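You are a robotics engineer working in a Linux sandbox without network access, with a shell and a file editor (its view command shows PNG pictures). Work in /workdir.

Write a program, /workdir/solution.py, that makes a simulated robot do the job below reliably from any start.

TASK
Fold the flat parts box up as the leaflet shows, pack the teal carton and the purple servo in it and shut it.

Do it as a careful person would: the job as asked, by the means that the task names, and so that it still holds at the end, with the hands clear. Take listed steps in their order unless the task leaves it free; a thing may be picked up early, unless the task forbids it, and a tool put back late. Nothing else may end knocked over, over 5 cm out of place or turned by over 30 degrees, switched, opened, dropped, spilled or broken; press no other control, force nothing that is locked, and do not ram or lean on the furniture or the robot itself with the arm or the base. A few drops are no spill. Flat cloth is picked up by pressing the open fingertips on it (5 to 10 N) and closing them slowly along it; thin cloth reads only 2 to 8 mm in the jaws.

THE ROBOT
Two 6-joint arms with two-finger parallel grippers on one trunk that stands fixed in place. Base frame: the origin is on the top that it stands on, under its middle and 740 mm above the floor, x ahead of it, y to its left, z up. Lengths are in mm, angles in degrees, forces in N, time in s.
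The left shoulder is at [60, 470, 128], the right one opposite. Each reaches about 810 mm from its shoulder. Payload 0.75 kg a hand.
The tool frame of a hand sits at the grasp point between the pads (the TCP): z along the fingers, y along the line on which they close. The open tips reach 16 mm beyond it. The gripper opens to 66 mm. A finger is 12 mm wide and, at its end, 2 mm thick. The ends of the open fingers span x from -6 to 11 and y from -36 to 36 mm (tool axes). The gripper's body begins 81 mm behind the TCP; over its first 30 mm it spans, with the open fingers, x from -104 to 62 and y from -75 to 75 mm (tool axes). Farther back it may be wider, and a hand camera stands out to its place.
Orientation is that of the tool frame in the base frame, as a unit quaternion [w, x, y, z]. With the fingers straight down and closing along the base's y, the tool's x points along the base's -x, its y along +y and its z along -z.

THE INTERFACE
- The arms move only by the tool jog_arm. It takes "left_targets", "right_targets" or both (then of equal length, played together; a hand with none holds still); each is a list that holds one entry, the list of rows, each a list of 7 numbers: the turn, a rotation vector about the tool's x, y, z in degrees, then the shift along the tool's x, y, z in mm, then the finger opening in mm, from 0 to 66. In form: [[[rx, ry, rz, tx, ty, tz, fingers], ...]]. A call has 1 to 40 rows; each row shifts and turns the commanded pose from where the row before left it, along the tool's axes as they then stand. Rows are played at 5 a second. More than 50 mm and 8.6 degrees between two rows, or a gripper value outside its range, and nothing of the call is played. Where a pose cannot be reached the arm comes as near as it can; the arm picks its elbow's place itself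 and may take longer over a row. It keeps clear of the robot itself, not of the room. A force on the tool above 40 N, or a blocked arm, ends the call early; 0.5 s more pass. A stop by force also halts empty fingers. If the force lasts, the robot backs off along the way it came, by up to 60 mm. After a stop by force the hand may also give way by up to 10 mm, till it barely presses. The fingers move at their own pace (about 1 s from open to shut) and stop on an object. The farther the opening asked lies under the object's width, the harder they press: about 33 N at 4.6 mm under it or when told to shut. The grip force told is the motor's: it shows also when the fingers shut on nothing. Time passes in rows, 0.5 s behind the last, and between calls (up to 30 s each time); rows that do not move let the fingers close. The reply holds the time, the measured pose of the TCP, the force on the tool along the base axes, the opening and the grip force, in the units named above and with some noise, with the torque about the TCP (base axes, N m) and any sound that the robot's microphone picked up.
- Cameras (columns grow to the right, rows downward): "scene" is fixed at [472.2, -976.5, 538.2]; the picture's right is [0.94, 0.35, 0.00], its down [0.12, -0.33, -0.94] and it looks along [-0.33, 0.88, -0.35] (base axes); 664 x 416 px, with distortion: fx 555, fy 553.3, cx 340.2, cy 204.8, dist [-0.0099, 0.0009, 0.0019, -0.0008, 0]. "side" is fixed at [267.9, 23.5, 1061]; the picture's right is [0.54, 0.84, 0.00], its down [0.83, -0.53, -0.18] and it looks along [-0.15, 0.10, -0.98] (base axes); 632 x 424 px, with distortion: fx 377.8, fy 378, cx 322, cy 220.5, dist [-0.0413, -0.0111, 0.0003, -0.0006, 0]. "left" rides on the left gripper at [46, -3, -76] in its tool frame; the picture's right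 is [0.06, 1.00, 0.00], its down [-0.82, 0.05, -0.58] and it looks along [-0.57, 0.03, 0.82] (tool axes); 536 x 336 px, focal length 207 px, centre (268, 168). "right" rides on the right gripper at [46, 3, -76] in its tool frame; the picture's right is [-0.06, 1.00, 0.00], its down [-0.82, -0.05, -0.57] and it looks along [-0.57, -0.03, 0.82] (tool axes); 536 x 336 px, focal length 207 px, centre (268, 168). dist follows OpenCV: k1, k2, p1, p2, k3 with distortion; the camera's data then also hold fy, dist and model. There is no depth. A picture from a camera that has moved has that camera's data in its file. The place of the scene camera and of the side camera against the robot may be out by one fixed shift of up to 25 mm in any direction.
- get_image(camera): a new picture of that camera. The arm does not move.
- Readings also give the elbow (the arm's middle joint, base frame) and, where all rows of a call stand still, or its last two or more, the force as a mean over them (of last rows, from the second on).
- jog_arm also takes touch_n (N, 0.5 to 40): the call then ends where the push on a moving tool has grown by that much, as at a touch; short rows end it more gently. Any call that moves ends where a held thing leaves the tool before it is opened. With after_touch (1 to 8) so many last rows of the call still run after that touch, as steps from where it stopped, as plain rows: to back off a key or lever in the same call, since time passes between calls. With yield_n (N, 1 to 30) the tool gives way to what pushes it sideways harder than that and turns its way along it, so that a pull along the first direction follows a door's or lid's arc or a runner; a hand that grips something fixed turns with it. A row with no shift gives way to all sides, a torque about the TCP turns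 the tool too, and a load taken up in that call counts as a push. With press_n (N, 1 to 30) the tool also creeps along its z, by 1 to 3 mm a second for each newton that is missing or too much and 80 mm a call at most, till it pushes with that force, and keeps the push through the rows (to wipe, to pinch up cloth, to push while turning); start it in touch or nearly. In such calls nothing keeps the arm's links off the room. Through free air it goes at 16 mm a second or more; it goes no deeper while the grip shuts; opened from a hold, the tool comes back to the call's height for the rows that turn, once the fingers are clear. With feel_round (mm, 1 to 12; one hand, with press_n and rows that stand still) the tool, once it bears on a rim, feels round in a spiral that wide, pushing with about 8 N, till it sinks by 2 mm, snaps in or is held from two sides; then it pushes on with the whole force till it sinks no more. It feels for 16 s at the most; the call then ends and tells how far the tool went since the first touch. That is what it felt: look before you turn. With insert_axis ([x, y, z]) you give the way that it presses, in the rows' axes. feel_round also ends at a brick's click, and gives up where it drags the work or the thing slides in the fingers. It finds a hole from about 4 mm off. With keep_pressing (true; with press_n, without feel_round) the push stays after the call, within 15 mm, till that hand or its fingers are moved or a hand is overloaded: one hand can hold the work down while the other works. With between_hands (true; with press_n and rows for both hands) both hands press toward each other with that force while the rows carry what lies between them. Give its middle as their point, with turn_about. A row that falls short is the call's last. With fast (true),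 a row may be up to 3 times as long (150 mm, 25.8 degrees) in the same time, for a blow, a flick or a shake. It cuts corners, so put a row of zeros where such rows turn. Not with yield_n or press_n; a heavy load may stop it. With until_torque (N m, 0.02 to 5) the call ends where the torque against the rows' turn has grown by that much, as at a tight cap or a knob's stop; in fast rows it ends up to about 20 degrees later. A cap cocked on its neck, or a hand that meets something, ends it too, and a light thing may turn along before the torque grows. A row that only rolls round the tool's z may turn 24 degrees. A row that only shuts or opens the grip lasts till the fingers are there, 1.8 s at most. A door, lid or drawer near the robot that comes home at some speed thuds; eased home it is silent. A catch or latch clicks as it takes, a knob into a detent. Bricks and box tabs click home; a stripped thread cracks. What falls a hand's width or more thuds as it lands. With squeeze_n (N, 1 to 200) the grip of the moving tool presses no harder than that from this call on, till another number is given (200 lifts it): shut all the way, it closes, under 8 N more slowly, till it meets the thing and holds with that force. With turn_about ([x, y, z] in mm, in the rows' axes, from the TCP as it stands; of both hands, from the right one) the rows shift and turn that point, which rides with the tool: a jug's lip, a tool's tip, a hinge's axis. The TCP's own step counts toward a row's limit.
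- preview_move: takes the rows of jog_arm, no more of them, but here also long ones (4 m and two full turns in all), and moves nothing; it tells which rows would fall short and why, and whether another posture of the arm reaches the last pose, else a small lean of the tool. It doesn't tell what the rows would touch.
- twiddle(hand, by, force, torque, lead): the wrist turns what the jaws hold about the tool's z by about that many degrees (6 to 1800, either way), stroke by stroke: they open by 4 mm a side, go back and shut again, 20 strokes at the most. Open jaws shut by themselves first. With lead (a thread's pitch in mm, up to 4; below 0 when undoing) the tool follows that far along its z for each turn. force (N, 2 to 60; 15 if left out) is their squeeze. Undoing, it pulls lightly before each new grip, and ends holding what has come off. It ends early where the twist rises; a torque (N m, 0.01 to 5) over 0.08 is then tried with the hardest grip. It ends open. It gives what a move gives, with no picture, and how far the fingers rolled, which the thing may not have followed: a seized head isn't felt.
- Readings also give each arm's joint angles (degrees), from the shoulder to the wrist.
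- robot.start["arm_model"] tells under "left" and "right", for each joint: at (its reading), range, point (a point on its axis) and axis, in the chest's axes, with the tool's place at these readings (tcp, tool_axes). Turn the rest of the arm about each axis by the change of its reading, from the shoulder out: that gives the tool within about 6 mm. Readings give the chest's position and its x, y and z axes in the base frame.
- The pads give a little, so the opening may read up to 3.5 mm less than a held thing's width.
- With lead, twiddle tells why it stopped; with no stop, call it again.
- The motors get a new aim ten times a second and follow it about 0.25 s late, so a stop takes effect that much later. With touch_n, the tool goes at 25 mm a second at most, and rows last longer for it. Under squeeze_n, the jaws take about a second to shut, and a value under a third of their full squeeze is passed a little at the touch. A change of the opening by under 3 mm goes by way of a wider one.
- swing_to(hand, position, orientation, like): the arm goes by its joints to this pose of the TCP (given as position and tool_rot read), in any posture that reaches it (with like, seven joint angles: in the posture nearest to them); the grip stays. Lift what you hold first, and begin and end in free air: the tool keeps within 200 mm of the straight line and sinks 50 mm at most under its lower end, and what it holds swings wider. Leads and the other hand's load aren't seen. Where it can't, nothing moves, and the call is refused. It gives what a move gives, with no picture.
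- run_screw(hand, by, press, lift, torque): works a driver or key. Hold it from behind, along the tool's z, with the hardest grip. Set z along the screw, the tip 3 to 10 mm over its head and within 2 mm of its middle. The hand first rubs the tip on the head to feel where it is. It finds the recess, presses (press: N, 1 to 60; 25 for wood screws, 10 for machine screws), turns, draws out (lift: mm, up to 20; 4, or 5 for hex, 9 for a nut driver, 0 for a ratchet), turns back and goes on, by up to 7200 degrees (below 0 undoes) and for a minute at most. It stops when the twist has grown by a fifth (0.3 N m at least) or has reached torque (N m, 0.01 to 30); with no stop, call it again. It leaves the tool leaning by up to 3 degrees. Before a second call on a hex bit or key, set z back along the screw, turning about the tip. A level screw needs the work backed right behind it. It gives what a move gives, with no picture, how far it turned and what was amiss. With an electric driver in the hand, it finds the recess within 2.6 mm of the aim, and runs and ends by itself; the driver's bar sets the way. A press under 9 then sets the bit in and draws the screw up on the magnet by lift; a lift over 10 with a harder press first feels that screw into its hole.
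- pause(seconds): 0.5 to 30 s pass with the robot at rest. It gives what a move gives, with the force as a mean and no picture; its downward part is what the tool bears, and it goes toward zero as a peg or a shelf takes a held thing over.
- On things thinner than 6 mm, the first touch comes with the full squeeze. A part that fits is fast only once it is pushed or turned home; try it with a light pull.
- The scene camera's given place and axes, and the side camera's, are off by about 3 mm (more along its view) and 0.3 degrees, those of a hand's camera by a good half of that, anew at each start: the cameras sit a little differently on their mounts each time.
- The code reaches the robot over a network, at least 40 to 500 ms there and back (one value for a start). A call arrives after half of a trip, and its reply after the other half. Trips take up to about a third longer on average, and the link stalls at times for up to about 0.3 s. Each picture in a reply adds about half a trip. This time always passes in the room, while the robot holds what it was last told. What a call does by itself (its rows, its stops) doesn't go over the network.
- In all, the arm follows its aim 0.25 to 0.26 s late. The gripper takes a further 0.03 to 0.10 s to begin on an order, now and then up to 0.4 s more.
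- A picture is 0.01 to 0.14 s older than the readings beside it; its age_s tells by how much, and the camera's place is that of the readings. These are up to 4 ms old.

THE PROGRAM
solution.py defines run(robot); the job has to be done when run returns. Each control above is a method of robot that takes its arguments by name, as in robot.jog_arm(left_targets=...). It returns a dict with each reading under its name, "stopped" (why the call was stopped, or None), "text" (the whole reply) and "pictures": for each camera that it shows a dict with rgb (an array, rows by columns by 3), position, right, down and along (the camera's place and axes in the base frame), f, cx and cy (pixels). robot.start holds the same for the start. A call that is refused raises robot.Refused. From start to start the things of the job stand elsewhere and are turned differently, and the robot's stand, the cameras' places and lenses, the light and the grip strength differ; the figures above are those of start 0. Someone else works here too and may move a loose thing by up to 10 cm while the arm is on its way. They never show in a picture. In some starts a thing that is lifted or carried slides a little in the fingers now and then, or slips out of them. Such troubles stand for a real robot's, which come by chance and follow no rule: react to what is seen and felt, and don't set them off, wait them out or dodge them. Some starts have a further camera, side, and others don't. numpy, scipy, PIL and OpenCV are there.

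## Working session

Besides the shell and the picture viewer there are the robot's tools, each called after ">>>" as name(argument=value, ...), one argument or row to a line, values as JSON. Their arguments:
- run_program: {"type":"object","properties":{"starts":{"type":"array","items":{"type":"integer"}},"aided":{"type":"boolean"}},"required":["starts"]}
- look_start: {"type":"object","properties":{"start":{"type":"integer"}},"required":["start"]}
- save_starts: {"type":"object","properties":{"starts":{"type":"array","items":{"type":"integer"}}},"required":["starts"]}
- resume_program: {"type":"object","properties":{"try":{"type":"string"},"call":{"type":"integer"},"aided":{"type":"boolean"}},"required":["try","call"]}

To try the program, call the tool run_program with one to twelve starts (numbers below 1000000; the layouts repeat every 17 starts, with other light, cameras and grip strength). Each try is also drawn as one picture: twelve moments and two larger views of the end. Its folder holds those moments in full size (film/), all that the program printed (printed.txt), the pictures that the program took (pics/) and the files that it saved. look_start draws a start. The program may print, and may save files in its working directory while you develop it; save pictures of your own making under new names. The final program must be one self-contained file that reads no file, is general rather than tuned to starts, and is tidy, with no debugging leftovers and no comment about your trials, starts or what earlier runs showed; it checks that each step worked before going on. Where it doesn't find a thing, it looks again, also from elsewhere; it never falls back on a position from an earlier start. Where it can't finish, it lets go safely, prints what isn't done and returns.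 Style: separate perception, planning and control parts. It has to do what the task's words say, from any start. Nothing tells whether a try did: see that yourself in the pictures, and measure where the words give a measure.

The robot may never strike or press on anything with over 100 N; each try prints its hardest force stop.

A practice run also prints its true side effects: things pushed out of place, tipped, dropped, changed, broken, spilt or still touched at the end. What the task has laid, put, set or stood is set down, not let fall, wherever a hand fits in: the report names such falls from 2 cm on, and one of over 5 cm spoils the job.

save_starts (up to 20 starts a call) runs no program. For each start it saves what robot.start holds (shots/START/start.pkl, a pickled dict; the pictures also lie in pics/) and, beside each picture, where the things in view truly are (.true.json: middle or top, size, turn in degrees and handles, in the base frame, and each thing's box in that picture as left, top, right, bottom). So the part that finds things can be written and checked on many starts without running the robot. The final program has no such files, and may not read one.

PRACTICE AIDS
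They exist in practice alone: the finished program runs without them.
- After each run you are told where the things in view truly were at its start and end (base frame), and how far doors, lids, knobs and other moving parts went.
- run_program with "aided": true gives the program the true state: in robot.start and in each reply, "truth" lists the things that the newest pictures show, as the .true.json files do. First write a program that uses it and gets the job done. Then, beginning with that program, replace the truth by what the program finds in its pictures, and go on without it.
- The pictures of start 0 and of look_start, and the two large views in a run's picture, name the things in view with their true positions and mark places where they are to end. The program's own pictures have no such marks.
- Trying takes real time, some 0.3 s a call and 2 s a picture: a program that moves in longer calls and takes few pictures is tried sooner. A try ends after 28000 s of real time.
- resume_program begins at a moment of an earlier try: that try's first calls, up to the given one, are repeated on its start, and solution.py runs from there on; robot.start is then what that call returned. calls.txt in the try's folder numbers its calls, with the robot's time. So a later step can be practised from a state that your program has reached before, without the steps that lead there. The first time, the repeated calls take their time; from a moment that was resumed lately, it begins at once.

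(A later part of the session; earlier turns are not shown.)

```bash
cd /workdir && cat src/m_control.py src/p_plan.py src/t_job.py
```

```text
# ======================================================================================
# Control
# ======================================================================================

# A true tool frame in the base frame and a finger opening; None keeps the one before.
Pose = namedtuple("Pose", "frame opening", defaults=(None, None))
STILL = Pose()
WRIST, REACH = 200.0, 588.0  # from the wrist to the TCP, and at most to the shoulder


class Arms:
    """Moves the hands to true poses, allowing for the errors that the tracker has seen."""

    def __init__(self, robot, tracker, reading):
        self.robot, self.tracker, self.reading = robot, tracker, reading
        self.aim = {hand: tool_frame(reading, hand) for hand in HANDS}
        self.asked = {hand: OPEN for hand in HANDS}
        self.last_shot = dict(self.aim)
        self.mount_errors = {hand: [] for hand in HANDS}
        self.pressing = {}
        self.clicks = 0
        self.shoulder = {hand: vec(*robot.start["arm_model"][hand]["point"][1]) + reading["chest position"]
                         for hand in HANDS}

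    def tool(self, hand):
        return self.tracker.true_tool(hand, tool_frame(self.reading, hand))

    def goal(self, hand):
        return self.tracker.true_tool(hand, self.aim[hand])

    def opening(self, hand):
        return self.reading[hand + "_gripper_width"]

    def force(self, hand):
        return vec(*self.reading[hand + "_ft_force"])

    def roll(self, hand, frame):
        """How far the wrist is rolled from its middle, where the camera faces the shoulder."""
        home = self.shoulder[hand] - frame(vec(0, 0, -WRIST))
        return wrap(heading(frame.axes[:, 0]) - heading(home))

    def raised(self, hand, frame, height):
        """The frame at this height, or as high as the arm reaches there."""
        wrist = frame(vec(0, 0, -WRIST)) - self.shoulder[hand]
        spare = np.sqrt(max(0.0, REACH ** 2 - wrist[:2] @ wrist[:2])) - wrist[2]
        return Frame(frame.axes, frame.origin + Z * min(height - frame.origin[2], max(spare, 0.0)))

    def rows(self, hand, poses, step, turn_step):
        """Rows that lead through the poses, and the aim and opening at their end."""
        here, opening, rows = self.aim[hand], self.asked[hand], []
        for pose in poses:
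            there = here if pose.frame is None else self.tracker.read_tool(hand, pose.frame)
            wanted = opening if pose.opening is None else float(np.clip(pose.opening, 0, OPEN))
            shift, twist = there.origin - here.origin, rotation_vector(here.axes.T @ there.axes)
            count = int(max(1, np.ceil(norm(shift) / step), np.ceil(norm(twist) / turn_step)))
            for i in range(count):
                axes = here.axes @ turn(twist * i / count)
                rows.append([*map(float, twist / count), *map(float, shift @ axes / count), wanted])
            here, opening = there, wanted
        return rows, here, opening

    def move(self, hand, poses, step=40.0, turn_step=8.0, free=False, **options):
        """Play the poses; tells whether the hand was neither stopped nor held short."""
        rows, aim, self.asked[hand] = self.rows(hand, poses, step, turn_step)
        for first in range(0, len(rows), 40):
            self.reading = self.robot.jog_arm(**{hand + "_targets": [rows[first:first + 40]]},
                                              **options)
            self.clicks += str(self.reading.get("heard")).count("click")
            if self.reading["stopped"] or "out of reach" in self.reading["text"]:
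                self.aim[hand] = tool_frame(self.reading, hand)
                for other in set(self.pressing) - {hand} if self.reading["stopped"] else ():
                    self.press_anew(other)
                return False
        lag = tool_frame(self.reading, hand).origin - aim.origin
        if "press_n" in options:
            axis = aim.axes @ options["insert_axis"]
            aim = Frame(aim.axes, aim.origin + axis * (lag @ axis + 4))
        elif free:
            aim = Frame(aim.axes, aim.origin + 0.4 * lag)
        self.aim[hand] = aim
        return True

    def reaches(self, hand, poses):
        rows = self.rows(hand, poses, 150, 30)[0]
        return "fall short" not in self.robot.preview_move(**{hand + "_targets": [rows]})["text"]

    def is_near(self, hand, frame, distance=25.0):
        offset = frame.relative(self.tool(hand))
        return norm(offset.origin) < distance and norm(rotation_vector(offset.axes)) < 12

    def travel(self, hand, pose, height=130.0):
        """Up, across and down to a pose, rolling the wrist the way that it has room for."""
        there = pose.frame
        if there(Z * TIP)[2] < 22:
            raise Snag(f"the {hand} hand would hit the table")
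        for _ in range(2):
            here, top = self.goal(hand), max(height, there.origin[2])
            path = [Pose(self.raised(hand, here, top))] if here.origin[2] < top - 5 else []
            rolled = self.roll(hand, there) - self.roll(hand, here)
            if abs(rolled) > 130:
                halfway = Frame(turn(rolled / 2 * Z) @ here.axes, (here.origin + there.origin) / 2)
                path.append(Pose(self.raised(hand, halfway, top)))
            path += [Pose(self.raised(hand, there, top), pose.opening), pose, STILL]
            if self.move(hand, path, step=48, free=True) or self.is_near(hand, there, 15):
                return
            if "can't take that pose" in self.reading["text"] or abs(self.reading[hand + "_joint angles"][4]) > 100:
                self.unwind(hand, self.raised(hand, there, top))
            elif "stretched" in self.reading["text"]:
                self.move(hand, [self.shifted(hand, 40 * self.homeward(hand))], step=20)
            elif norm((self.tool(hand).origin - self.shoulder[hand])[:2]) < 170:
                self.move(hand, [self.shifted(hand, 15 * Z - 30 * self.homeward(hand))])
        raise Snag(f"the {hand} hand could not get to its place")

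    def unwind(self, hand, frame):
        """Go to a frame by the joints, back into the arm's usual posture."""
        read = self.tracker.read_tool(hand, frame)
        x, y, z, w = map(float, Rotation.from_matrix(read.axes).as_quat())
        like = list(self.reading[hand + "_joint angles"])
        like[4:] = 0.0, 60.0, 0.0
        try:
            self.reading = self.robot.swing_to(hand=hand, position=list(map(float, read.origin)),
                                               orientation=[w, x, y, z], like=like)
        except self.robot.Refused:
            return
        self.aim[hand] = tool_frame(self.reading, hand) if self.reading["stopped"] else read

    def lift(self, hand, height=130.0, opening=None):
        self.pressing.pop(hand, None)
        here = self.goal(hand)
        rise = max(0.0, self.raised(hand, here, height).origin[2] - here.origin[2])
        self.move(hand, [self.shifted(hand, Z * min(rise, 20)), self.shifted(hand, Z * rise, opening)],
                  step=25, free=True)

    def settle(self, hand, pose, tolerance=2.5):
        """Go to a pose in free air and take out what the soft joints leave of the way."""
        done = self.move(hand, [pose], step=25)
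        for _ in range(2):
            lag = self.tool(hand).origin - pose.frame.origin
            if not done or norm(lag) < tolerance:
                break
            self.aim[hand] = Frame(self.aim[hand].axes, self.aim[hand].origin + 0.8 * lag)
            done = self.move(hand, [pose])
        if not done and not self.is_near(hand, pose.frame, 10):
            raise Snag(f"the {hand} hand was held up on its way")

    def follow(self, hand, poses, most=(12, 12, 32), gain=0.7, step=6.0):
        """Go through the poses one by one, leading the soft arm by what it has lagged."""
        lead, most = self.goal(hand).origin - self.tool(hand).origin, vec(*most)
        for pose in poses:
            led = Frame(pose.frame.axes, pose.frame.origin + lead.clip(-most, most))
            done = self.move(hand, [Pose(led, pose.opening)], step=step, turn_step=4)
            lead = (lead.clip(-most, most) + gain * (pose.frame.origin - self.tool(hand).origin)) * done

    def relax(self, hand):
        """Command the place where the hand is, so that it stops pushing."""
        self.move(hand, [Pose(Frame(self.goal(hand).axes, self.tool(hand).origin))], step=15)

    def press(self, hand, newtons, poses, direction=-Z, **options):
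        axis = self.goal(hand).axes.T @ unit(direction)
        return self.move(hand, poses, press_n=newtons, insert_axis=list(map(float, axis)), **options)

    def homeward(self, hand):
        return unit((self.shoulder[hand] - self.tool(hand).origin) * [1, 1, 0])

    def eased(self, hand, direction):
        """A push downward also shoves the tip away from the shoulder; this one does not."""
        return direction + 0.25 * max(0.0, -direction[2]) * self.homeward(hand)

    def downward(self, hand):
        return self.eased(hand, -Z)

    def keep_pressing(self, hand, newtons, rows):
        """Press down and stay so; the push is renewed when the other hand's stop ends it."""
        self.pressing.pop(hand, None)
        if rows:
            self.press(hand, 7, [STILL] * rows, self.downward(hand))
        self.press(hand, newtons / 2, [STILL] * 2, self.downward(hand), keep_pressing=True)
        for _ in range(3):
            if not self.press(hand, newtons, [STILL] * 4, self.downward(hand), keep_pressing=True):
                newtons *= 0.75
            elif self.force(hand)[2] > 0.9 * newtons:
                break
        log('   holds', hand, newtons, ii(self.force(hand)))
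        self.pressing[hand] = newtons

    def press_anew(self, hand):
        """A stop has ended the hand's push and left it sagging: right it and press again."""
        axes, newtons = self.goal(hand).axes, self.pressing.pop(hand)
        self.aim[hand] = tool_frame(self.reading, hand)
        self.press(hand, 7, [Pose(Frame(axes, self.tool(hand).origin)), STILL, STILL], self.downward(hand))
        self.keep_pressing(hand, newtons, 0)

    def slide(self, hand, shift):
        """Draw pressing fingertips over the table, leading the soft arm until they are there."""
        def level(v):
            return v * [1, 1, 0]

        def press_towards(step):
            self.press(hand, 6, [self.shifted(hand, step), STILL], self.downward(hand), step=9)

        goal = self.tool(hand)(Z * TIP) + shift
        press_towards(level(self.tool(hand).origin - self.goal(hand).origin) + shift + 6 * unit(shift))
        for _ in range(4):
            rest = level(goal - self.tool(hand)(Z * TIP))
            if norm(rest) < 3.5:
                break
            press_towards(unit(rest) * min(norm(rest) + 2, 12))
        log('   slid', ii(shift[:2]), 'rest', ii(rest[:2]), 'lead', ii(self.goal(hand).origin - self.tool(hand).origin), ii(self.force(hand)))
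        press_towards(0.8 * level(self.tool(hand).origin - self.goal(hand).origin))
        return shift - level(goal - self.tool(hand)(Z * TIP))

    def shifted(self, hand, shift, opening=None):
        goal = self.goal(hand)
        return Pose(Frame(goal.axes, goal.origin + shift), opening)

    def wait(self, seconds):
        self.reading = self.robot.pause(seconds=seconds)

    def shot(self, hand):
        now, before = tool_frame(self.reading, hand), self.last_shot[hand]
        self.tracker.loosen_hand(hand, norm(now.origin - before.origin),
                                 norm(rotation_vector(now.axes.T @ before.axes)))
        self.last_shot[hand] = now
        picture = self.robot.get_image(camera=hand)["pictures"][hand]
        return Shot(hand, picture, self.reading, self.mount_errors[hand])




# ======================================================================================
# Planning
# ======================================================================================


class Bench:
    """Poses and moves that all steps share. The near hand is on the lid's side of the box,
    the far hand on the side of the front wall."""

    def __init__(self, robot, reading):
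        self.tracker = Tracker()
        self.arms = Arms(robot, self.tracker, reading)
        self.near, self.far = HANDS
        self.lane = 1.0  # the sign of y on the near hand's half of the table
        self.sightings = {}
        self.carried = None
        self.grip_height = 0.0  # of the near fingertips on the side that they hold
        self.flap_rest = 0.0  # the angle to which the lid's flap springs back
        self.hinge_held = False

    # ---- poses in the box frame

    def axes(self, hand, lean_x=0.0, lean_y=0.0, roll=0.0):
        """Tool axes whose body leans towards +X and +Y; unrolled, it closes along X."""
        home = 1 if hand == self.near else -1
        upright = np.column_stack([home * Y, home * X, -Z])
        return turn([-lean_y, lean_x, 0]) @ turn(roll * Z) @ upright

    def across(self, hand, lean_y=0.0):
        """Tool axes that close along Y, with the gripper's bracket away from the mast."""
        home = 1 if hand == self.near else -1
        return self.axes(hand, 0, lean_y, 90 * home * self.lane)

    def at(self, tip, axes, opening, towards=None, frame=None):
        """The pose that has the fingertips at a point of the box frame: their middle, or
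        the one finger that lies in the direction `towards`."""
        finger = 0 if towards is None else np.sign(axes[:, 1] @ towards)
        tool = Frame(axes, np.asarray(tip, float) - axes @ vec(0, finger * opening / 2, TIP))
        return Pose((frame or self.tracker.box()).carry(tool), opening)

    def view(self, hand, x, y, z=100, lean_y=0.0):
        return lambda: self.at((x, y, z), self.axes(hand, 0, lean_y), OPEN)

    def on_panel(self, name, point, **folds):
        """Where a point of the flat blank lies in the box frame with these folds changed."""
        angles = [folds.get(each, self.tracker.angle(each)) for each in NAMES]
        return panel_frames(angles)[name](point)

    def riding(self, name, tip, axes, opening, folds):
        """A pose that rides on a panel, given in the flat blank, with these folds changed."""
        angles = [folds.get(each, self.tracker.angle(each)) for each in NAMES]
        return self.at(tip, axes, opening, frame=self.tracker.box().carry(panel_frames(angles)[name]))

    def tip(self, hand, towards=None):
        tool = self.tracker.box().relative(self.arms.tool(hand))
        finger = 0 if towards is None else np.sign(tool.axes[:, 1] @ towards)
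        return tool(vec(0, finger * self.arms.opening(hand) / 2, TIP))

    def station(self, x, y):
        """A place for the box, with its lid towards the near arm."""
        return Frame(turn((90 - self.lane * 90) * Z), vec(x, self.lane * y, 0))

    def askew(self, station):
        return wrap(heading(station.axes[:, 0]) - self.tracker.state[5])

    def overview(self, hand, x=130, y=250, z=195):
        """A pose that looks down on the hand's own half of the table."""
        side = 1 if hand == "left" else -1
        axes = turn(side * 8 * X) @ np.column_stack([side * Y, side * X, -Z])
        return self.at((x, side * y, z), axes, OPEN, frame=BASE)

    # ---- looking

    def is_packed(self, item):
        x, y, _ = self.tracker.box().inside(self.sightings[item.name].place)
        return abs(x) < 80 and abs(y) < 72

    def look(self, hand):
        held = self.arms.pressing or self.arms.asked[self.near] == 0 or self.hinge_held
        return self.tracker.correct(self.arms.shot(hand), loose=not held)

    def look_again(self, hand):
        """The box was not recognised: look from higher up and farther back."""
        back = self.tracker.box().axes @ (Y if hand == self.near else -Y)
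        for _ in range(3):
            goal = self.arms.goal(hand)
            higher = self.arms.raised(hand, goal, goal.origin[2] + 45)
            self.arms.move(hand, [Pose(higher), Pose(Frame(goal.axes, higher.origin + 25 * back), OPEN), STILL],
                           free=True)
            self.tracker.loosen_folds(4)
            if self.tracker.correct(self.arms.shot(hand), loose=True):
                return
        raise Snag("the box is not to be seen")

    def hover(self, hand, pose, height=130.0):
        """Go to a pose that depends on where the box is, until a look from there agrees."""
        lost = False
        for _ in range(4):
            aimed = pose()
            self.arms.travel(hand, aimed, height)
            if not self.look(hand) and not lost:
                lost = True
                self.look_again(hand)
            elif norm(pose().frame.origin - aimed.frame.origin) < 30:
                return
        raise Snag("the box does not stay in one place")

    def measure(self, hand, name, views=()):
        """Look from here, then from other places, until a doubted fold's angle is clear."""
        self.look(hand)
        for view in views:
            if name not in self.tracker.votes:
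                break
            self.arms.travel(hand, view(), height=100)
            self.look(hand)
        self.tracker.expect(name, self.tracker.angle(name), 4 if name in self.tracker.votes else 2)
        return self.tracker.angle(name)

    def insist(self, hand, failure, step, *arguments, attempts=3, height=130.0):
        """Repeat a step, which is told the attempt's number, until it reports success."""
        for attempt in range(attempts):
            try:
                if step(*arguments, attempt):
                    return
            except Snag as snag:
                log('  SNAG', snag)
                if attempt == attempts - 1:
                    raise Unfinished(f"{failure}: {snag}") from snag
                if self.carried:
                    self.set_down()
                self.arms.lift(hand, height, OPEN)
                self.tracker.loosen_box(8, 2)
        raise Unfinished(failure)

    # ---- holding and moving the blank

    def park(self, hand):
        """Back to the hand's own end of the box, out of the other's way."""
        home = 1 if hand == self.near else -1
        self.arms.travel(hand, self.view(hand, 0, 150 if home > 0 else -230, 150, home * 10)())

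    def hold(self, hand, x, y, axes, opening, newtons):
        """Press the blank to the table and keep it so."""
        self.hover(hand, lambda: self.at((x, y, 85), axes, OPEN))
        self.arms.move(hand, [self.at((x, y, 80), axes, opening), STILL, STILL,
                              self.at((x, y, 16), axes, opening)], step=20)
        self.arms.keep_pressing(hand, newtons, 7)
        self.tracker.loosen_box(6, 1.5)

    def let_go(self, hand):
        if self.arms.asked[hand] == 0:
            self.arms.relax(hand)
            self.arms.move(hand, [Pose(None, 40), STILL])
        self.arms.lift(hand)
        self.tracker.loosen_box(10, 2)

    def set_down(self):
        """Lower what is held until it bears, then let it go."""
        hand, arms = self.far, self.arms
        for _ in range(3):
            before = arms.tool(hand).origin[2]
            arms.press(hand, 4, [STILL] * 6, arms.downward(hand))
            if before - arms.tool(hand).origin[2] < 2.5:
                break
        log('  set down', ii(arms.tool(hand)(Z * TIP)), ii(arms.force(hand)))
        arms.relax(hand)
        arms.move(hand, [Pose(None, arms.opening(hand) + 16), STILL, arms.shifted(hand, Z * 30)], step=10)
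        self.carried = None
        arms.lift(hand, 115, OPEN)

    def drag(self, hand, station, tolerance=8):
        """Pull the box to a station under the fingertips that hold it."""
        arms, newtons = self.arms, self.arms.pressing[hand]
        shift = (station.origin - self.tracker.box().origin) * [1, 1, 0]
        if norm(shift) > tolerance:
            self.tracker.state[:3] += arms.slide(hand, shift)
            self.tracker.loosen_box(4, 2)
            arms.keep_pressing(hand, newtons, 0)

    def nudge(self, spot, shift):
        """Draw the blank along under one fingertip of the near hand; tells how far it went.
        `shift` is asked for once the hand has had a look."""
        hand, arms = self.near, self.arms

        def finger(z):
            return self.at((*spot, z), self.axes(hand, -6 * self.lane), OPEN, -self.lane * X)

        self.hover(hand, lambda: finger(90), height=90)
        wanted = shift() * [1, 1, 0]
        if norm(wanted) < 10:
            return 0 * wanted
        arms.move(hand, [finger(14)], step=20)
        arms.press(hand, 6, [STILL] * 6, arms.downward(hand))
        moved = arms.slide(hand, wanted)
        arms.lift(hand, 90)
        return moved

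    def slide_box(self, station, pivot):
        """Bring one point of the blank to where it belongs at a station."""
        for _ in range(4):
            moved = self.nudge((-25 * self.lane, 35), lambda: station(pivot) - self.tracker.box()(pivot))
            self.tracker.state[:3] += moved
            self.tracker.loosen_box(min(6, norm(moved)), min(3, norm(moved)))
            if norm((station(pivot) - self.tracker.box()(pivot))[:2]) < 12:
                return
        raise Snag("the blank does not slide to the work place")

    def square(self, station):
        """Turn the blank about the far hand's fingertips until it lies as the station does."""
        tracker, spot = self.tracker, vec(-35 * self.lane, 110, 0)
        for _ in range(3):
            if abs(self.askew(station)) < 4.5:
                return
            self.arms.keep_pressing(self.far, 7, 0)
            pivot = self.tip(self.far) * [1, 1, 0]
            moved = self.nudge(spot[:2], lambda: (station.axes - tracker.box().axes) @ (spot - pivot))
            lever = tracker.box().axes @ (spot - pivot)
            yaw = tracker.state[5] + wrap(heading(lever + moved) - heading(lever))
            tracker.place_box(*(tracker.box()(pivot) - turn(yaw * Z) @ pivot)[:2], yaw, 8, 3)
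            self.hover(self.near, self.view(self.near, 0, 70), height=100)
            log('   squared', ii(tracker.state[[0, 1, 5]]), true_box())


class Job(Packing, Folding, Closing):
    def steps(self):
        return [("find the box and the two items", self.survey),
                ("clear the work place", self.clear_work_place),
                ("fold the sides up", self.fold_sides),
                ("turn the back ears in", self.fold_back_ears),
                ("turn the front ears in", self.fold_front_ears),
                ("raise the front wall", self.fold_front),
                ("square the sides", self.advance),
                ("click the inner wall home", self.tuck_inner_wall),
                ("crease the back wall", self.tip_tray),
                ("raise the lid", self.raise_back_wall),
                ("fold the lid's wings", self.fold_wings),
                ("pack the carton and the servo", self.pack),
                ("fold the lid's flap", self.bend_flap),
                ("lower the lid", self.lower_lid),
                ("tuck the flap in", self.tuck_flap),
                ("shut the lid", self.shut_lid)]

    def withdraw(self):
        """Set down what is held, let go and get both hands clear."""
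        if self.carried:
            self.set_down()
        for hand in HANDS:
            if self.arms.asked[hand] == 0:
                self.arms.move(hand, [Pose(None, self.arms.opening(hand) + 25), STILL])
            self.arms.lift(hand, max(170, self.arms.tool(hand).origin[2] + 40))


def run(robot):
    job = Job(robot, robot.start)
    steps = job.steps()
    for number, (title, step) in enumerate(steps):
        try:
            step()
        except (Unfinished, robot.Refused) as trouble:
            job.withdraw()
            print(f"Stopped: {trouble}. Not done:", "; ".join(title for title, _ in steps[number:]))
            return
        print(f"{job.arms.reading['time']:4.0f} s  done: {title}")
```

```bash
cd /workdir && W=210 dev/C 091_start132 fold_wings | head -50; cat dev/C dev/K dev/O
```

```text
# 091_start132
== fold_wings call 406 t680
#407 hover1066 N (-56 51 244) lag(0 0 0) F(8 18 -10) g66 q(70 33 35 4 125 36) right hand out of reach, approached as far as the arm can: row 6 (row 6: joint 5 at its end (1 is at the shoul
#408 hover1066 N (-56 50 243) lag(0 0 0) F(8 19 -10) g66 q(70 34 35 4 125 36) right hand out of reach, approached as far as the arm can: row 2 (row 2: joint 5 at its end (1 is at the shoul
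 SNAG the right hand could not get to its place
#410 hover1066 N (-58 50 241) lag(0 0 0) F(7 18 -10) g66 q(70 35 33 4 126 35) right hand out of reach, approached as far as the arm can: row 2 (row 2: joint 5 at its end (1 is at the shoul
#411 hover1066 N (-58 49 239) lag(0 0 0) F(2 4 1) g66 q(70 35 33 4 126 34) right hand out of reach, approached as far as the arm can: row 2 (row 2: joint 5 at its end (1 is at the shoul
 SNAG the right hand could not get to its place
#413 hover1066 N (-59 48 237) lag(0 0 0) F(6 13 -6) g66 q(70 35 33 4 126 33) right hand out of reach, approached as far as the arm can: row 2 (row 2: joint 5 at its end (1 is at the shoul
#414 hover1066 N (-59 47 234) lag(0 0 0) F(-4 -8 5) g66 q(70 36 33 3 125 32) right hand out of reach, approached as far as the arm can: row 2 (row 2: joint 5 at its end (1 is at the shoul
 SNAG the right hand could not get to its place
UNFINISHED a wing of the lid is not folded: the right hand could not get to its place
 peek scene ('(175 -27 2 178)', 0) inner=98 front=90 top=82 back=44 lid=38
#!/bin/bash
# compact log: dev/C RUNGLOB [from-stage]
for r in /workdir/runs/$1*; do echo "# $(basename $r)"; sed -n "/== ${2:-}/,\$p" $r/log.txt | sed 's/  */ /g; s/ [es][-+][-+]*=[-0-9]*\(\/[-0-9]*\)\?\(\[[-0-9]*\]\)\?//g' | cut -c1-${W:-150} | head -${N:-200}; done
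#!/bin/bash
# only the truth lines of a stage on
W=170 /workdir/dev/C $1 $2 | grep "^# \|>\| C\| !\|SNAG" | grep -v ">lid_st" | sed 's/ w[-+]=[-0-9/]*//g; s/ t[0-9]* / /; s/back=/b/; s/lid=/l/; s/flap=/f/; s/lean([-0-9]* /L/; s/>\(..\)[a-z_]*[0-9][0-9]/\1/' | head -${3:-100}
#!/bin/bash
cd /workdir; for r in runs/$1*; do echo ${r#runs/} $(grep "==" $r/log.txt | awk '{printf "%s ", $5}'); grep "UNF\|SNAG" $r/log.txt; done
```

```bash
cd /workdir && W=230 dev/C 091_start132 raise_back_wall | head -24; ls runs/091_start132 runs/091_start132/pics | tail -20
```

```text
# 091_start132
== raise_back_wall call 386 t630
 L47l 36/71 (167 -24 180) T(173 -20 179) lid=-1/3
 holds left 24 (-2 3 29)
 flap grip 0 24
 >steer_1926 t652 back=30 lid=1 flap=30 (2 279 110) F(1 -2 1) g3/21 lean(0 24) T(174 -23 2 179 0)
 >steer_1930 t660 back=36 lid=77 flap=-7 (-2 91 170) F(2 9 -1) g2/21 lean(-0 -18) T(174 -24 1 179 0)
 >steer_1934 t668 back=89 lid=22 flap=-20 (-8 19 213) F(3 22 -15) g2/21 lean(-0 -11) T(175 -24 15 179 10)
 L49r 14/33 (151 -6 183) T(175 -26 178) back=44/49 lid=38/73[-2]
== fold_wings call 406 t680
#407 hover1066 N (-56 51 244) lag(0 0 0) F(8 18 -10) g66 q(70 33 35 4 125 36) right hand out of reach, approached as far as the arm can: row 6 (row 6: joint 5 at its end (1 is at the shoul
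#408 hover1066 N (-56 50 243) lag(0 0 0) F(8 19 -10) g66 q(70 34 35 4 125 36) right hand out of reach, approached as far as the arm can: row 2 (row 2: joint 5 at its end (1 is at the shoul
 SNAG the right hand could not get to its place
#410 hover1066 N (-58 50 241) lag(0 0 0) F(7 18 -10) g66 q(70 35 33 4 126 35) right hand out of reach, approached as far as the arm can: row 2 (row 2: joint 5 at its end (1 is at the shoul
#411 hover1066 N (-58 49 239) lag(0 0 0) F(2 4 1) g66 q(70 35 33 4 126 34) right hand out of reach, approached as far as the arm can: row 2 (row 2: joint 5 at its end (1 is at the shoul
 SNAG the right hand could not get to its place
#413 hover1066 N (-59 48 237) lag(0 0 0) F(6 13 -6) g66 q(70 35 33 4 126 33) right hand out of reach, approached as far as the arm can: row 2 (row 2: joint 5 at its end (1 is at the shoul
#414 hover1066 N (-59 47 234) lag(0 0 0) F(-4 -8 5) g66 q(70 36 33 3 125 32) right hand out of reach, approached as far as the arm can: row 2 (row 2: joint 5 at its end (1 is at the shoul
 SNAG the right hand could not get to its place
UNFINISHED a wing of the lid is not folded: the right hand could not get to its place
 peek scene ('(175 -27 2 178)', 0) inner=98 front=90 top=82 back=44 lid=38
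422_right.json
422_right.png
426_right.json
426_right.png
434_right.json
434_right.png
437_left.json
437_left.png
443_right.json
443_right.png
448_right.json
448_right.png
450_right.json
450_right.png
452_right.json
452_right.png
455_right.json
455_right.png
465_scene.json
465_scene.png
```

```bash
cd /workdir && cat src/c_tracker.py
```

```text
# ======================================================================================
# Perception
# ======================================================================================


CORNER = (8.0, 33.5)  # tool x and y of the fingertip corner that the hand camera sees


class Shot:
    """One picture of a hand camera, with the readings that belong to it."""

    def __init__(self, hand, picture, reading, mount_errors):
        self.hand = hand
        self.rgb = np.ascontiguousarray(picture["rgb"])
        self.focal, self.centre = picture["f"], vec(picture["cx"], picture["cy"])
        self.tool = tool_frame(reading, hand)
        axes = np.column_stack([picture[key] for key in ("right", "down", "along")])
        self.mount = self.tool.relative(Frame(axes, vec(*picture["position"])))
        error = self.mount_error(reading[hand + "_gripper_width"])
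        if error is not None:
            mount_errors.append(error)
        if mount_errors:
            self.mount = Frame(self.mount.axes, self.mount.origin + np.median(mount_errors, 0))
        logs = np.log(self.rgb.astype(np.float32) + 8)
        self.free = self.clear_of_fingers(reading[hand + "_gripper_width"])
        red, blue = self.rgb[..., 0].astype(float), self.rgb[..., 2]
        dark = (red < 75) & (red < 1.5 * blue + 10)
        robot = cv2.dilate(cv2.morphologyEx(dark.astype(np.uint8), cv2.MORPH_OPEN,
                                            np.ones((7, 7))), np.ones((3, 3)))
        warm = (red > 1.15 * blue + 5) & self.free
        # Channels: brightness, greyness, usable, card-coloured.
        self.layers = np.dstack([logs[..., 1], logs[..., 2] - logs[..., 1],
                                 self.free & (robot == 0), warm]).astype(np.float32)

    def project(self, points):
        """Pixels of points given in the camera's frame."""
        return points[..., :2] / np.maximum(points[..., 2:], 1.0) * self.focal + self.centre

    def mount_error(self, opening):
        """How far the camera sits from its given place, told by the open fingers' corners."""
        if opening < OPEN - 1.5:
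            return None
        rows, sums = [], []
        for side in (-1, 1):
            corner = vec(CORNER[0], side * CORNER[1], TIP)
            left, top = np.rint(self.project(self.mount.inside(corner))).astype(int) - 18
            patch = cv2.resize(self.rgb[top:top + 36, left:left + 36, 0], None, fx=4, fy=4)
            finger, ground = np.percentile(patch, [10, 70])
            if np.percentile(patch[:12], 5) < 0.75 * ground or ground < 2 * finger:
                return None
            down, across = np.nonzero(patch < (finger + ground) / 2)
            apex = np.argmin(down + 0.7 * side * across)
            pixel = vec(left + (across[apex] + 0.5) / 4, top + (down[apex] + 0.5) / 4)
            ray = self.mount.axes @ unit([*((pixel - self.centre) / self.focal), 1])
            rows.append(np.eye(3) - np.outer(ray, ray))
            sums.append(rows[-1] @ (corner - self.mount.origin))
        error = np.linalg.lstsq(np.vstack(rows), np.concatenate(sums), rcond=None)[0]
        fits = norm(np.vstack(rows) @ error - np.concatenate(sums)) < 1.0
        return error if fits and norm(error) < 9 else None

    def clear_of_fingers(self, opening):
        mask = np.ones(self.rgb.shape[:2], np.uint8)
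        outline = [(8, -1, 17), (8, 5, 17), (17, 32, -35), (17, 150, -35), (-20, 150, -68),
                   (-20, -1, -68), (-8, -1, 17)]
        for side in (-1, 1):
            corners = np.array(outline, float) + [0, opening / 2, 0]
            pixels = self.project(self.mount.inside(corners * [1, side, 1]))
            cv2.fillPoly(mask, [np.rint(pixels).astype(np.int32)], 0)
        return mask > 0

    def sample(self, image, pixels):
        grid = np.clip(pixels - 0.5, -99, 999).astype(np.float32).reshape(len(pixels), -1, 2)
        values = cv2.remap(image, grid, None, cv2.INTER_LINEAR)
        return values.reshape(pixels.shape[:-1] + image.shape[2:])

    def line_maps(self, slack):
        """For eight directions: how near each pixel lies to a line on something card-coloured."""
        light = cv2.GaussianBlur(self.layers[..., 0], (0, 0), 1.0)
        dx, dy = (cv2.Sobel(light, -1, *order, scale=1 / 8) for order in ((1, 0), (0, 1)))
        dxx, dxy, dyy = (cv2.Sobel(light, -1, *order, scale=1 / 4) for order in ((2, 0), (1, 1), (0, 2)))
        valid = cv2.erode(self.layers[..., 2], np.ones((5, 5))) * cv2.dilate(self.layers[..., 3], np.ones((5, 5)))
        maps = []
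        for direction in np.arange(8) * 22.5:
            a, b = -sin(direction), cos(direction)
            stroke = np.zeros((13, 13), np.float32)
            for t in np.arange(-6, 6.1, 0.25):
                stroke[round(6 - t * a), round(6 + t * b)] += 1 / 49
            thin = cv2.filter2D(a * a * dxx + 2 * a * b * dxy + b * b * dyy, -1, stroke)
            step = np.abs(cv2.filter2D(a * dx + b * dy, -1, stroke))
            maps.append(np.tanh(np.maximum(thin / 0.025, step / 0.06)) * valid)
        maps = (maps - np.median(maps, 0)).astype(np.float32)
        disc = cv2.getStructuringElement(cv2.MORPH_ELLIPSE, (2 * slack + 1,) * 2)
        maps = np.array([cv2.GaussianBlur(cv2.dilate(each, disc), (0, 0), slack * 0.6) for each in maps])
        return np.pad((maps - 0.2) * self.layers[..., 2], ((0, 0), (1, 1), (1, 1)))


Match = namedtuple("Match", "pieces points pixels normals scale offsets strength usable")
Fit = namedtuple("Fit", "score count state covariance")


class Tracker:
    """Kalman filter over the box's pose, its fold angles and each hand's pose error.

    It is corrected by matching the model's creases and cut edges to a picture.
    """

    BOX = np.arange(6)  # x, y, z, pitch, roll, yaw
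    ERROR = {"left": np.arange(6, 12), "right": np.arange(12, 18)}
    FOLDS = 18
    HAND_ERROR = vec(8, 8, 5, 2.6, 2.8, 3.8)

    def __init__(self):
        self.state = np.zeros(self.FOLDS + len(NAMES))
        spread = [0.05] * 6 + [*self.HAND_ERROR] * 2 + [0.05] * len(NAMES)
        self.covariance = np.diag(np.square(spread))
        self.votes = {}  # for each doubted fold: the angles in question and their points
        self.margins = {}  # dev
        self.covered = []  # panels that lie out of sight inside the box
        self.agreement = 0.0  # between the model and the last picture, as a score for each piece
        self.random = np.random.default_rng(0)

    # ---- what is believed

    def box(self, state=None):
        x, y, z, pitch, roll, yaw = (self.state if state is None else state)[self.BOX]
        return Frame(turn(yaw * Z) @ turn([pitch, roll, 0]), vec(x, y, z))

    def angle(self, name):
        return self.state[self.FOLDS + NAMES.index(name)]

    def panel(self, name):
        """The frame that maps flat-blank coordinates of a panel into the box frame."""
        return panel_frames(self.state[self.FOLDS:])[name]

    def true_tool(self, hand, read, state=None):
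        error = (self.state if state is None else state)[self.ERROR[hand]]
        return Frame(turn(error[3:]) @ read.axes, read.origin + error[:3])

    def read_tool(self, hand, true):
        error = self.state[self.ERROR[hand]]
        return Frame(turn(error[3:]).T @ true.axes, true.origin - error[:3])

    def camera(self, shot, state=None):
        return self.true_tool(shot.hand, shot.tool, state).carry(shot.mount)

    # ---- what the robot's own actions change

    def assume(self, index, value, spread):
        self.state[index] = value
        self.covariance[index, :] = self.covariance[:, index] = 0
        self.covariance[index, index] = np.square(spread)

    def expect(self, name, angle, spread):
        self.assume([self.FOLDS + NAMES.index(name)], angle, spread)
        self.votes.pop(name, None)

    def doubt(self, name, low, high, likely):
        """A fold has been worked on: its angle is open until the pictures agree on one."""
        angles = np.arange(low, high + 0.1, 1.5)
        self.expect(name, likely, 0.05)
        self.votes[name] = (angles, -np.abs(angles - likely) / 60)

    @contextmanager
    def ignoring(self, name):
        """Leave a panel, and what hangs on it, out of the matching for a while."""
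        self.covered.append(name)
        try:
            yield
        finally:
            self.covered.remove(name)

    def place_box(self, x, y, yaw, spread, yaw_spread):
        self.assume([0, 1, 5], (x, y, yaw), (spread, spread, yaw_spread))

    def loosen(self, index, spread):
        self.covariance[index, index] += np.square(spread)

    def loosen_box(self, spread, yaw_spread):
        self.loosen([0, 1, 5], (spread, spread, yaw_spread))

    def loosen_folds(self, spread):
        folded = self.FOLDS + np.flatnonzero(np.abs(self.state[self.FOLDS:]) > 10)
        self.loosen(folded, spread)

    def loosen_hand(self, hand, shift, turned):
        """A hand's error wanders about zero as the hand moves."""
        index, usual = self.ERROR[hand], self.HAND_ERROR
        change = np.repeat([2 + 0.008 * shift + 0.02 * turned, 0.5 + 0.012 * turned], 3)
        kept = np.sqrt(1 - np.minimum(change / usual, 0.9) ** 2)
        self.state[index] *= kept
        self.covariance[index, :] *= kept[:, None]
        self.covariance[:, index] *= kept
        self.loosen(index, usual * np.sqrt(1 - kept ** 2))

    # ---- matching

    def lines(self, shot, state, pieces):
        """The chosen edge pieces in the box frame, and the camera there."""
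        frames = panel_frames(state[self.FOLDS:])
        camera = self.box(state).relative(self.camera(shot, state))
        panel = EDGES.panel[pieces]
        axes = np.array([frame.axes for frame in frames.values()])[panel]
        origins = np.array([frame.origin for frame in frames.values()])[panel]
        middle, span, outward = (np.einsum("nij,nj->ni", axes, column[pieces])
                                 for column in EDGES[:3])
        middle += origins
        sight, face = camera.origin - middle, axes[:, :, 2]
        on_face = EDGES.crease[pieces] | ((sight * outward).sum(1) < 0)
        middle += face * (np.sign((sight * face).sum(1)) * on_face * BOARD / 2)[:, None]
        return middle, span, outward, camera, frames

    def match(self, shot, state, pieces, reach):
        """How much the picture looks like each piece, at offsets across it (in pixels)."""
        middle, span, outward, camera, frames = self.lines(shot, state, pieces)
        pixels = shot.project(camera.inside(middle))
        along = shot.project(camera.inside(middle + span / 2)) - shot.project(
            camera.inside(middle - span / 2))
        length = np.linalg.norm(along, axis=1)
        normals = along[:, ::-1] * [1, -1] / (length[:, None] + 1e-9)
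        gain = ((shot.project(camera.inside(middle + outward)) - pixels) * normals).sum(1)
        normals *= np.where(gain < 0, -1, 1)[:, None]
        depth = camera.inside(middle)[:, 2]
        size = vec(*shot.rgb.shape[1::-1])
        keep = (depth > 30) & (length > 2) & (np.abs(pixels - size / 2) < size / 2 + reach).all(1)
        keep[keep] = ~hidden_by_panels(middle[keep], camera.origin, frames)
        if not keep.any():
            return None
        pieces, pixels, normals, along = pieces[keep], pixels[keep], normals[keep], along[keep]
        scale = shot.focal / depth[keep]

        offsets = np.arange(-reach - 7, reach + 7.1, 0.5)
        taps = np.linspace(-0.45, 0.45, 7)
        values = shot.sample(shot.layers, pixels[:, None, None]
                             + normals[:, None, None] * offsets[:, None, None]
                             + along[:, None, None] * taps[:, None])
        usable = minimum_filter1d(values[..., 2].min(2), 11, axis=1) > 0.5
        light, grey, _, warm = np.moveaxis(values.mean(2), -1, 0)

        def derivative(profile, width, order):
            centred = profile - profile.mean(1, keepdims=True)
            return gaussian_filter1d(centred, 2 * width, 1, order, truncate=5) * (2 * width) ** order

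        thin, wide = derivative(light, 1.1, 2), derivative(light, 2.2, 2)
        step = np.abs(derivative(light, 1.2, 1))
        close = (scale > 1.2)[:, None]
        groove = np.where(close, wide, derivative(light, 1.4, 2)) - 0.35 * step
        lying = ((middle[keep, 2] < 5) & (np.abs(outward[keep, 2]) < 0.2))[:, None]
        folded = (np.abs(state[self.FOLDS + EDGES.panel[pieces]]) > 20)[:, None]
        crease = np.where(folded, np.maximum(groove / 0.025, step / 0.05), groove / 0.012)
        flat_cut = np.maximum(-derivative(grey, 1.2, 1) / 0.015, (thin - 0.35 * step) / 0.04)
        raised_cut = np.maximum(np.where(close, wide, thin) / 0.06, step / 0.09)
        strength = np.where(EDGES.crease[pieces, None], crease,
                            np.where(lying, flat_cut, raised_cut))
        on_card = np.maximum(np.roll(warm, 8, 1), np.roll(warm, -8, 1)) > 0.5
        strength = np.tanh(strength).clip(0) * on_card * usable
        return Match(pieces, middle[keep], pixels, normals, scale, offsets, strength, usable)

    def jacobian(self, shot, state, found):
        """By how many pixels each piece moves across itself with each entry of the state."""
        box, camera = self.box(state), self.camera(shot, state)
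        points = box(found.points)
        local = camera.inside(points)
        slope = np.column_stack([found.normals, -(found.normals * local[:, :2]).sum(1) / local[:, 2]])
        slope = slope * found.scale[:, None] @ camera.axes.T

        def turning(pivot):
            return np.radians(np.cross(points - pivot, slope))

        jacobian = np.zeros((len(points), len(state)))
        jacobian[:, self.BOX] = np.column_stack([slope, turning(box.origin) @ box.axes])
        wrist = self.true_tool(shot.hand, shot.tool, state).origin
        jacobian[:, self.ERROR[shot.hand]] = -np.column_stack([slope, turning(wrist)])
        frames = panel_frames(state[self.FOLDS:])
        for index, (name, panel) in enumerate(PANELS.items()):
            frame = box.carry(frames[name])
            rate = turning(frame(panel.outward * panel.hinge + Z * BOARD / 2)) @ frame.axes @ np.cross(panel.outward, Z)
            jacobian[:, self.FOLDS + index] = rate * np.isin(EDGES.panel[found.pieces], family(name))
        return jacobian.clip(-40, 40)

    def search(self, shot, prior, covariance, pieces):
        """Cross-entropy search over the poses and the less certain folds, coarse to fine."""
        folds = self.FOLDS + np.flatnonzero(np.diag(covariance)[self.FOLDS:] > 4.5)
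        index = np.r_[self.BOX, self.ERROR[shot.hand], folds]
        covariance = covariance[np.ix_(index, index)]
        information, state = np.linalg.inv(covariance), prior.copy()
        for reach, share in ((32, 1.5), (20, 0.4), (10, 0.08), (5, 0.01)):
            found = self.match(shot, state, pieces, reach)
            if found is None:
                break
            jacobian = self.jacobian(shot, state, found)[:, index]
            expected = np.median(np.sqrt(((jacobian @ covariance) * jacobian).sum(1) * share))
            mean, spread = np.zeros(len(index)), covariance * share
            rows = np.arange(len(jacobian))
            evidence = found.strength - 0.15 * found.usable
            for k in range(7):
                width = max(0.5, min(expected / 3, reach / 7) * 0.75 ** k)
                smooth = gaussian_filter1d(evidence, 2 * width, 1) * np.sqrt(width + 0.5)
                trials = mean + self.random.standard_normal((1200, len(index))) @ np.linalg.cholesky(spread).T
                trials[0] = mean
                columns = np.rint((trials @ jacobian.T - found.offsets[0]) * 2).astype(int)
                away = trials + (state - prior)[index]
                scores = smooth[rows, columns.clip(0, len(found.offsets) - 1)].sum(1)
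                scores -= 0.25 * ((away @ information) * away).sum(1)
                best = trials[np.argsort(-scores)[:60]]
                mean, spread = best.mean(0), np.cov(best.T) * 1.3 + covariance * 1e-5
            state[index] += mean
        return state

    def sweep(self, shot, centre, reach, yaws, count):
        """Slide the whole model over the table; the best few places as (x, y, yaw)."""
        middle, span, _, eye, frames = self.lines(shot, self.state, self.settled_pieces())
        seen = np.flatnonzero(~hidden_by_panels(middle, eye.origin, frames))[::2]
        ends = np.stack([middle[seen] - span[seen] / 2, middle[seen] + span[seen] / 2])
        camera, maps = self.camera(shot), shot.line_maps(4)
        offsets = np.arange(-reach, reach + 1, 7.0)
        places = np.array([(x, y, 0) for x in offsets for y in offsets]) + centre
        origins = camera.inside(places).astype(np.float32)[:, None, None]
        scores = []
        for yaw in yaws:
            local = origins + (ends @ turn(yaw * Z).T @ camera.axes).astype(np.float32)
            a, b = np.moveaxis(shot.project(local), 1, 0)
            way = np.rint(np.arctan2(*(b - a).T[::-1]).T * 8 / np.pi).astype(int) % 8
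            column, row = np.moveaxis(((a + b) / 2 + 1).clip(0, vec(*maps.shape[:0:-1]) - 1).astype(int), -1, 0)
            scores.append((maps[way, row, column] * (local[:, 0, :, 2] > 30)).sum(1))
        scores, best = np.array(scores), []
        for _ in range(count):
            turned, place = np.unravel_index(scores.argmax(), scores.shape)
            best.append((*places[place, :2], yaws[turned]))
            close = np.linalg.norm(places - places[place], axis=1) < 22
            scores[np.outer(np.abs(yaws - yaws[turned]) < 13, close)] = -np.inf
        return best

    @staticmethod
    def peaks(found, slack=0.0):
        """For each piece: the offset and strength of its best match nearby, and if it shows."""
        tolerance = (1.0 + 1.2 * found.scale + slack)[:, None]
        weighted = found.strength * np.exp(-0.5 * (found.offsets / tolerance) ** 2)
        columns = weighted.argmax(1)
        return found.offsets[columns], weighted.max(1), found.usable[:, len(found.offsets) // 2]

    def evidence(self, shot, state, pieces, known=None):
        """Points for the pieces that show and against those that should. Pieces that fall
        on a line which the `known` ones already explain count for nothing."""
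        found = self.match(shot, state, pieces, 4)
        if found is None:
            return 0.0, 0
        _, strength, shows = self.peaks(found)
        if known is not None:
            gap = found.pixels[:, None] - known.pixels
            shows = shows & ~((np.abs((gap * known.normals).sum(2)) < 2 + known.scale)
                              & (np.linalg.norm(gap, axis=2) < 9 * known.scale)
                              & (np.abs(found.normals @ known.normals.T) > 0.95)).any(1)
        return float((strength - 0.42)[shows].sum()), int(shows.sum())

    def pieces_of(self, names):
        """Which pieces move when these panels turn."""
        moving = np.zeros(len(EDGES.panel), bool)
        for name in names:
            members = family(name)
            moving |= np.isin(EDGES.panel, members) & ~(EDGES.crease & (EDGES.panel == members[0]))
        return moving

    def settled_pieces(self):
        """The pieces whose place in the box is known."""
        return np.flatnonzero(~self.pieces_of([*self.votes, *self.covered]))

    def fold_evidence(self, shot, name, angles):
        """How well a panel's edges match the picture at each of these fold angles."""
        open_children = [other for other in self.votes if NAMES.index(other) in family(name)[1:]]
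        pieces = np.flatnonzero(self.pieces_of([name]) & ~self.pieces_of(open_children))
        known = self.match(shot, self.state, self.settled_pieces(), 4)
        trial, scores = self.state.copy(), []
        for angle in angles:
            trial[self.FOLDS + NAMES.index(name)] = angle
            scores.append(self.evidence(shot, trial, pieces, known)[0])
        return np.array(scores)

    def vote(self, shot):
        """Add a picture's say on the doubted folds, and close those that it makes clear."""
        for name in [name for name in NAMES if name in self.votes]:
            angles, votes = self.votes[name]
            votes += self.fold_evidence(shot, name, angles)
            best = angles[np.argmax(gaussian_filter1d(votes, 1.0))]
            self.state[self.FOLDS + NAMES.index(name)] = best
            rival = votes[np.abs(angles - best) > 10].max(initial=0.0)
            self.margins[name] = votes.max() - max(rival, 0.0)  # dev
            if votes.max() > rival + 4:
                self.expect(name, best, 2)

    def refine(self, shot, prior, covariance, state, pieces):
        """Iterated Kalman correction from the pieces that match."""
        narrowed = covariance
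        for slack in (2.0, 1.0, 0.0):
            found = self.match(shot, state, pieces, 6)
            if found is None:
                break
            offsets, strength, _ = self.peaks(found, slack)
            good = strength > 0.35
            if good.sum() < 6:
                break
            jacobian = self.jacobian(shot, state, found)[good]
            noise = np.diag(((0.8 + 1.2 * found.scale[good]) / strength[good]) ** 2)
            cross = covariance @ jacobian.T
            gain = np.linalg.solve(jacobian @ cross + noise, cross.T).T
            state = prior + gain @ (offsets[good] + jacobian @ (state - prior))
            narrowed = covariance - gain @ cross.T
        return state, (narrowed + narrowed.T) / 2

    def fit(self, shot, spread, place=None):
        """The best explanation of a picture, with the box this much less certain, or at
        another place. The filter stays as it is."""
        prior, covariance, index = self.state.copy(), self.covariance.copy(), [0, 1, 5]
        if place is not None:
            prior[index], covariance[index, :], covariance[:, index] = place, 0, 0
        covariance[index, index] += np.square([spread, spread, spread / 4])
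        pieces = self.settled_pieces()
        state = self.search(shot, prior, covariance, pieces)
        state, covariance = self.refine(shot, prior, covariance, state, pieces)
        return Fit(*self.evidence(shot, state, pieces), state, covariance)

    def fit_anywhere(self, shot, centre, reach, yaws, count=3):
        fits = [self.fit(shot, 6, place) for place in self.sweep(shot, centre, reach, yaws, count)]
        return max(fits, key=lambda fit: fit.score)

    def adopt(self, shot, fit):
        self.state, self.covariance = fit.state, fit.covariance
        self.vote(shot)

    def choose(self, shot, guesses, enough=1.0):
        """Adopt the guess, a dict of fold angles and their spreads, that fits a picture best.
        The first guess is taken at once if its score for each piece is enough."""
        state, covariance, fits = self.state, self.covariance, []
        for guess in guesses:
            self.state, self.covariance = state.copy(), covariance.copy()
            for name, (angle, spread) in guess.items():
                self.expect(name, angle, spread)
            fits.append(max((self.fit(shot, spread) for spread in (1, 6)), key=lambda fit: fit.score))
            if fits[0].score > enough * fits[0].count:
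                break
        log('   choose', [(ii(fit[:2]), ii([fit.state[18 + NAMES.index(n)] for n in guess])) for fit in sorted(fits, key=lambda f: .2 * f.count - f.score)[:3]])
        self.adopt(shot, max(fits, key=lambda fit: fit.score - 0.2 * fit.count))

    def correct(self, shot, loose):
        """Take in a picture; tells whether the box was recognised in it. A loose box is
        also sought farther off, in case it has been moved."""
        best = self.fit(shot, 1)
        for spread in (6, 16):
            if best.count < 20 or best.score < 0.36 * best.count:
                other = self.fit(shot, spread)
                best = other if other.score > best.score + 2 else best
        if loose and (best.count < 60 or best.score < 0.36 * best.count):
            other = self.fit_anywhere(shot, self.box().origin, 112, self.state[5] + np.arange(-24, 25, 4))
            if other.score > max(15, 1.15 * best.score + 4, 0.25 * other.count):
                best = other
        self.quality = best[:2]  # dev
        self.agreement = best.score / max(best.count, 1)
        if best.count < 15 or best.score < 0.17 * best.count:
            return False
        self.adopt(shot, best)
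        return True
```

```bash
cd /workdir && for r in runs/08[4-7]* runs/091*; do grep -B1 "== fold_wings" $r/log.txt | head -1 | sed 's/  */ /g; s/ [es][-+][-+]*=[-0-9]*\(\/[-0-9]*\)\?\(\[[-0-9]*\]\)\?//g' | cut -c1-110 | sed "s/^/${r#runs/} /"; done
```

```text
084_start100  L43r 24/44 (181 -32 180) T(177 -39 -177) back=46/49 lid=35/31[18] flap=8/0
084_start102  L55l 20/46 (177 29 2) T(171 32 0) back=47/46 lid=35/36[12]
084_start103  L54r 32/60 (166 -32 183) T(174 -37 -179) back=46/48 lid=34/32[19] flap=4/0
084_start109  L54r 46/86 (165 -31 180) T(170 -33 180) back=46/48 lid=34/34[18]
084_start111  L71r 40/80 (173 -31 179) T(168 -28 -179) back=48/49 lid=39/37[25]
084_start86  L48r 47/87 (168 -30 181) T(175 -36 -180) back=46/47 lid=35/34[18] flap=3/0
084_start94  L57r 38/74 (175 -28 180) T(170 -25 -178) back=47/48 lid=38/37[21]
085_start102  L58l 22/49 (172 27 1) T(167 29 0) back=47/46 lid=38/38[11]
085_start109  L54r 46/86 (166 -30 180) T(170 -32 180) back=47/48 lid=37/37[17]
085_start110  L49r 40/74 (175 -30 178) T(162 -27 -179) back=48/44 lid=43/48[29]
085_start112  L42r 45/85 (164 -29 180) T(175 -34 178) back=46/48 lid=34/32[21]
085_start113  L53r 42/77 (173 -28 179) T(170 -36 179) back=47/47 lid=36/34[17] flap=3/0
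085_start116  L38l 40/79 (163 29 1) T(171 27 4) back=48/49 lid=39/36[10]
085_start94  L53r 38/80 (175 -33 180) T(172 -27 -178) back=48/33 lid=42/61[26]
086_start109  L47r 47/89 (166 -29 179) T(172 -32 179) back=47/46 lid=36/37[19]
086_start112  L40r 41/83 (162 -31 182) T(174 -37 180) back=46/47 lid=34/32[12] flap=3/0
086_start113  L58r 33/60 (173 -29 178) T(169 -34 179) back=47/48 lid=38/37[28]
086_start114  L50r 33/69 (176 -26 178) T(171 -24 -179) back=48/47 lid=41/40[22]
086_start117  L44r 25/49 (179 -33 180) T(175 -38 -177) back=44/47 lid=42/40[25]
086_start118  >survey2015 t498 lid=40 flap=0 w-=1 w+=1 (-2 -43 210) F(2 -10 -3) g66/0 lean(0 -41) T(166 -19 2 179 0)
086_start119  L51l 29/74 (175 37 2) T(165 32 1) back=48/50 lid=42/38[11]
086_start120  L56r 34/74 (167 -31 181) T(173 -41 180) back=50/45 lid=36/42[15] flap=3/0
087_start121  L44r 32/61 (172 -30 178) T(169 -26 180) back=48/49 lid=42/42[30]
087_start122  L67r 44/82 (164 -26 179) T(163 -30 178) back=47/48 lid=38/37[28]
087_start123  L39r 34/66 (173 -30 179) T(171 -24 -180) back=44/47 lid=41/37[20]
087_start124  L43l 36/77 (167 28 2) T(161 25 2) back=48/49 lid=40/37[10]
087_start125  L55l 35/73 (168 29 1) T(170 33 1) back=48/48 lid=40/38[11]
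087_start126  L53r 42/82 (163 -30 180) T(170 -29 179) back=48/48 lid=39/40[22]
087_start128  L53r 21/44 (174 -31 178) T(168 -27 -179) back=48/49 lid=40/37[23]
087_start130  L55r 33/66 (173 -30 181) T(172 -37 -179) back=47/47 lid=36/36[19] flap=4/0
091_start127  L49r 30/62 (176 -31 179) T(163 -36 -178) back=48/48 lid=41/40[22]
091_start129  L42r 47/90 (161 -31 183) T(175 -36 180) back=47/48 lid=38/37[26] flap=3/0
091_start131  L50r 40/78 (176 -26 177) T(169 -24 -180) back=47/48 lid=38/37[18]
091_start132  L49r 14/33 (151 -6 183) T(175 -26 178) back=44/49 lid=38/73[-2]
091_start133  L43l 42/87 (160 27 1) T(170 26 3) back=47/47 lid=38/38[16]
091_start134  L46r 24/92 (179 -40 182) T(176 -37 -178) back=46/41 lid=42/50[26] flap=4/0
091_start135  L41r 43/93 (165 -29 179) T(172 -22 179) back=45/45 lid=39/38[23]
091_start136  L53l 43/85 (176 28 3) T(172 31 1) back=47/48 lid=37/36[14]
```

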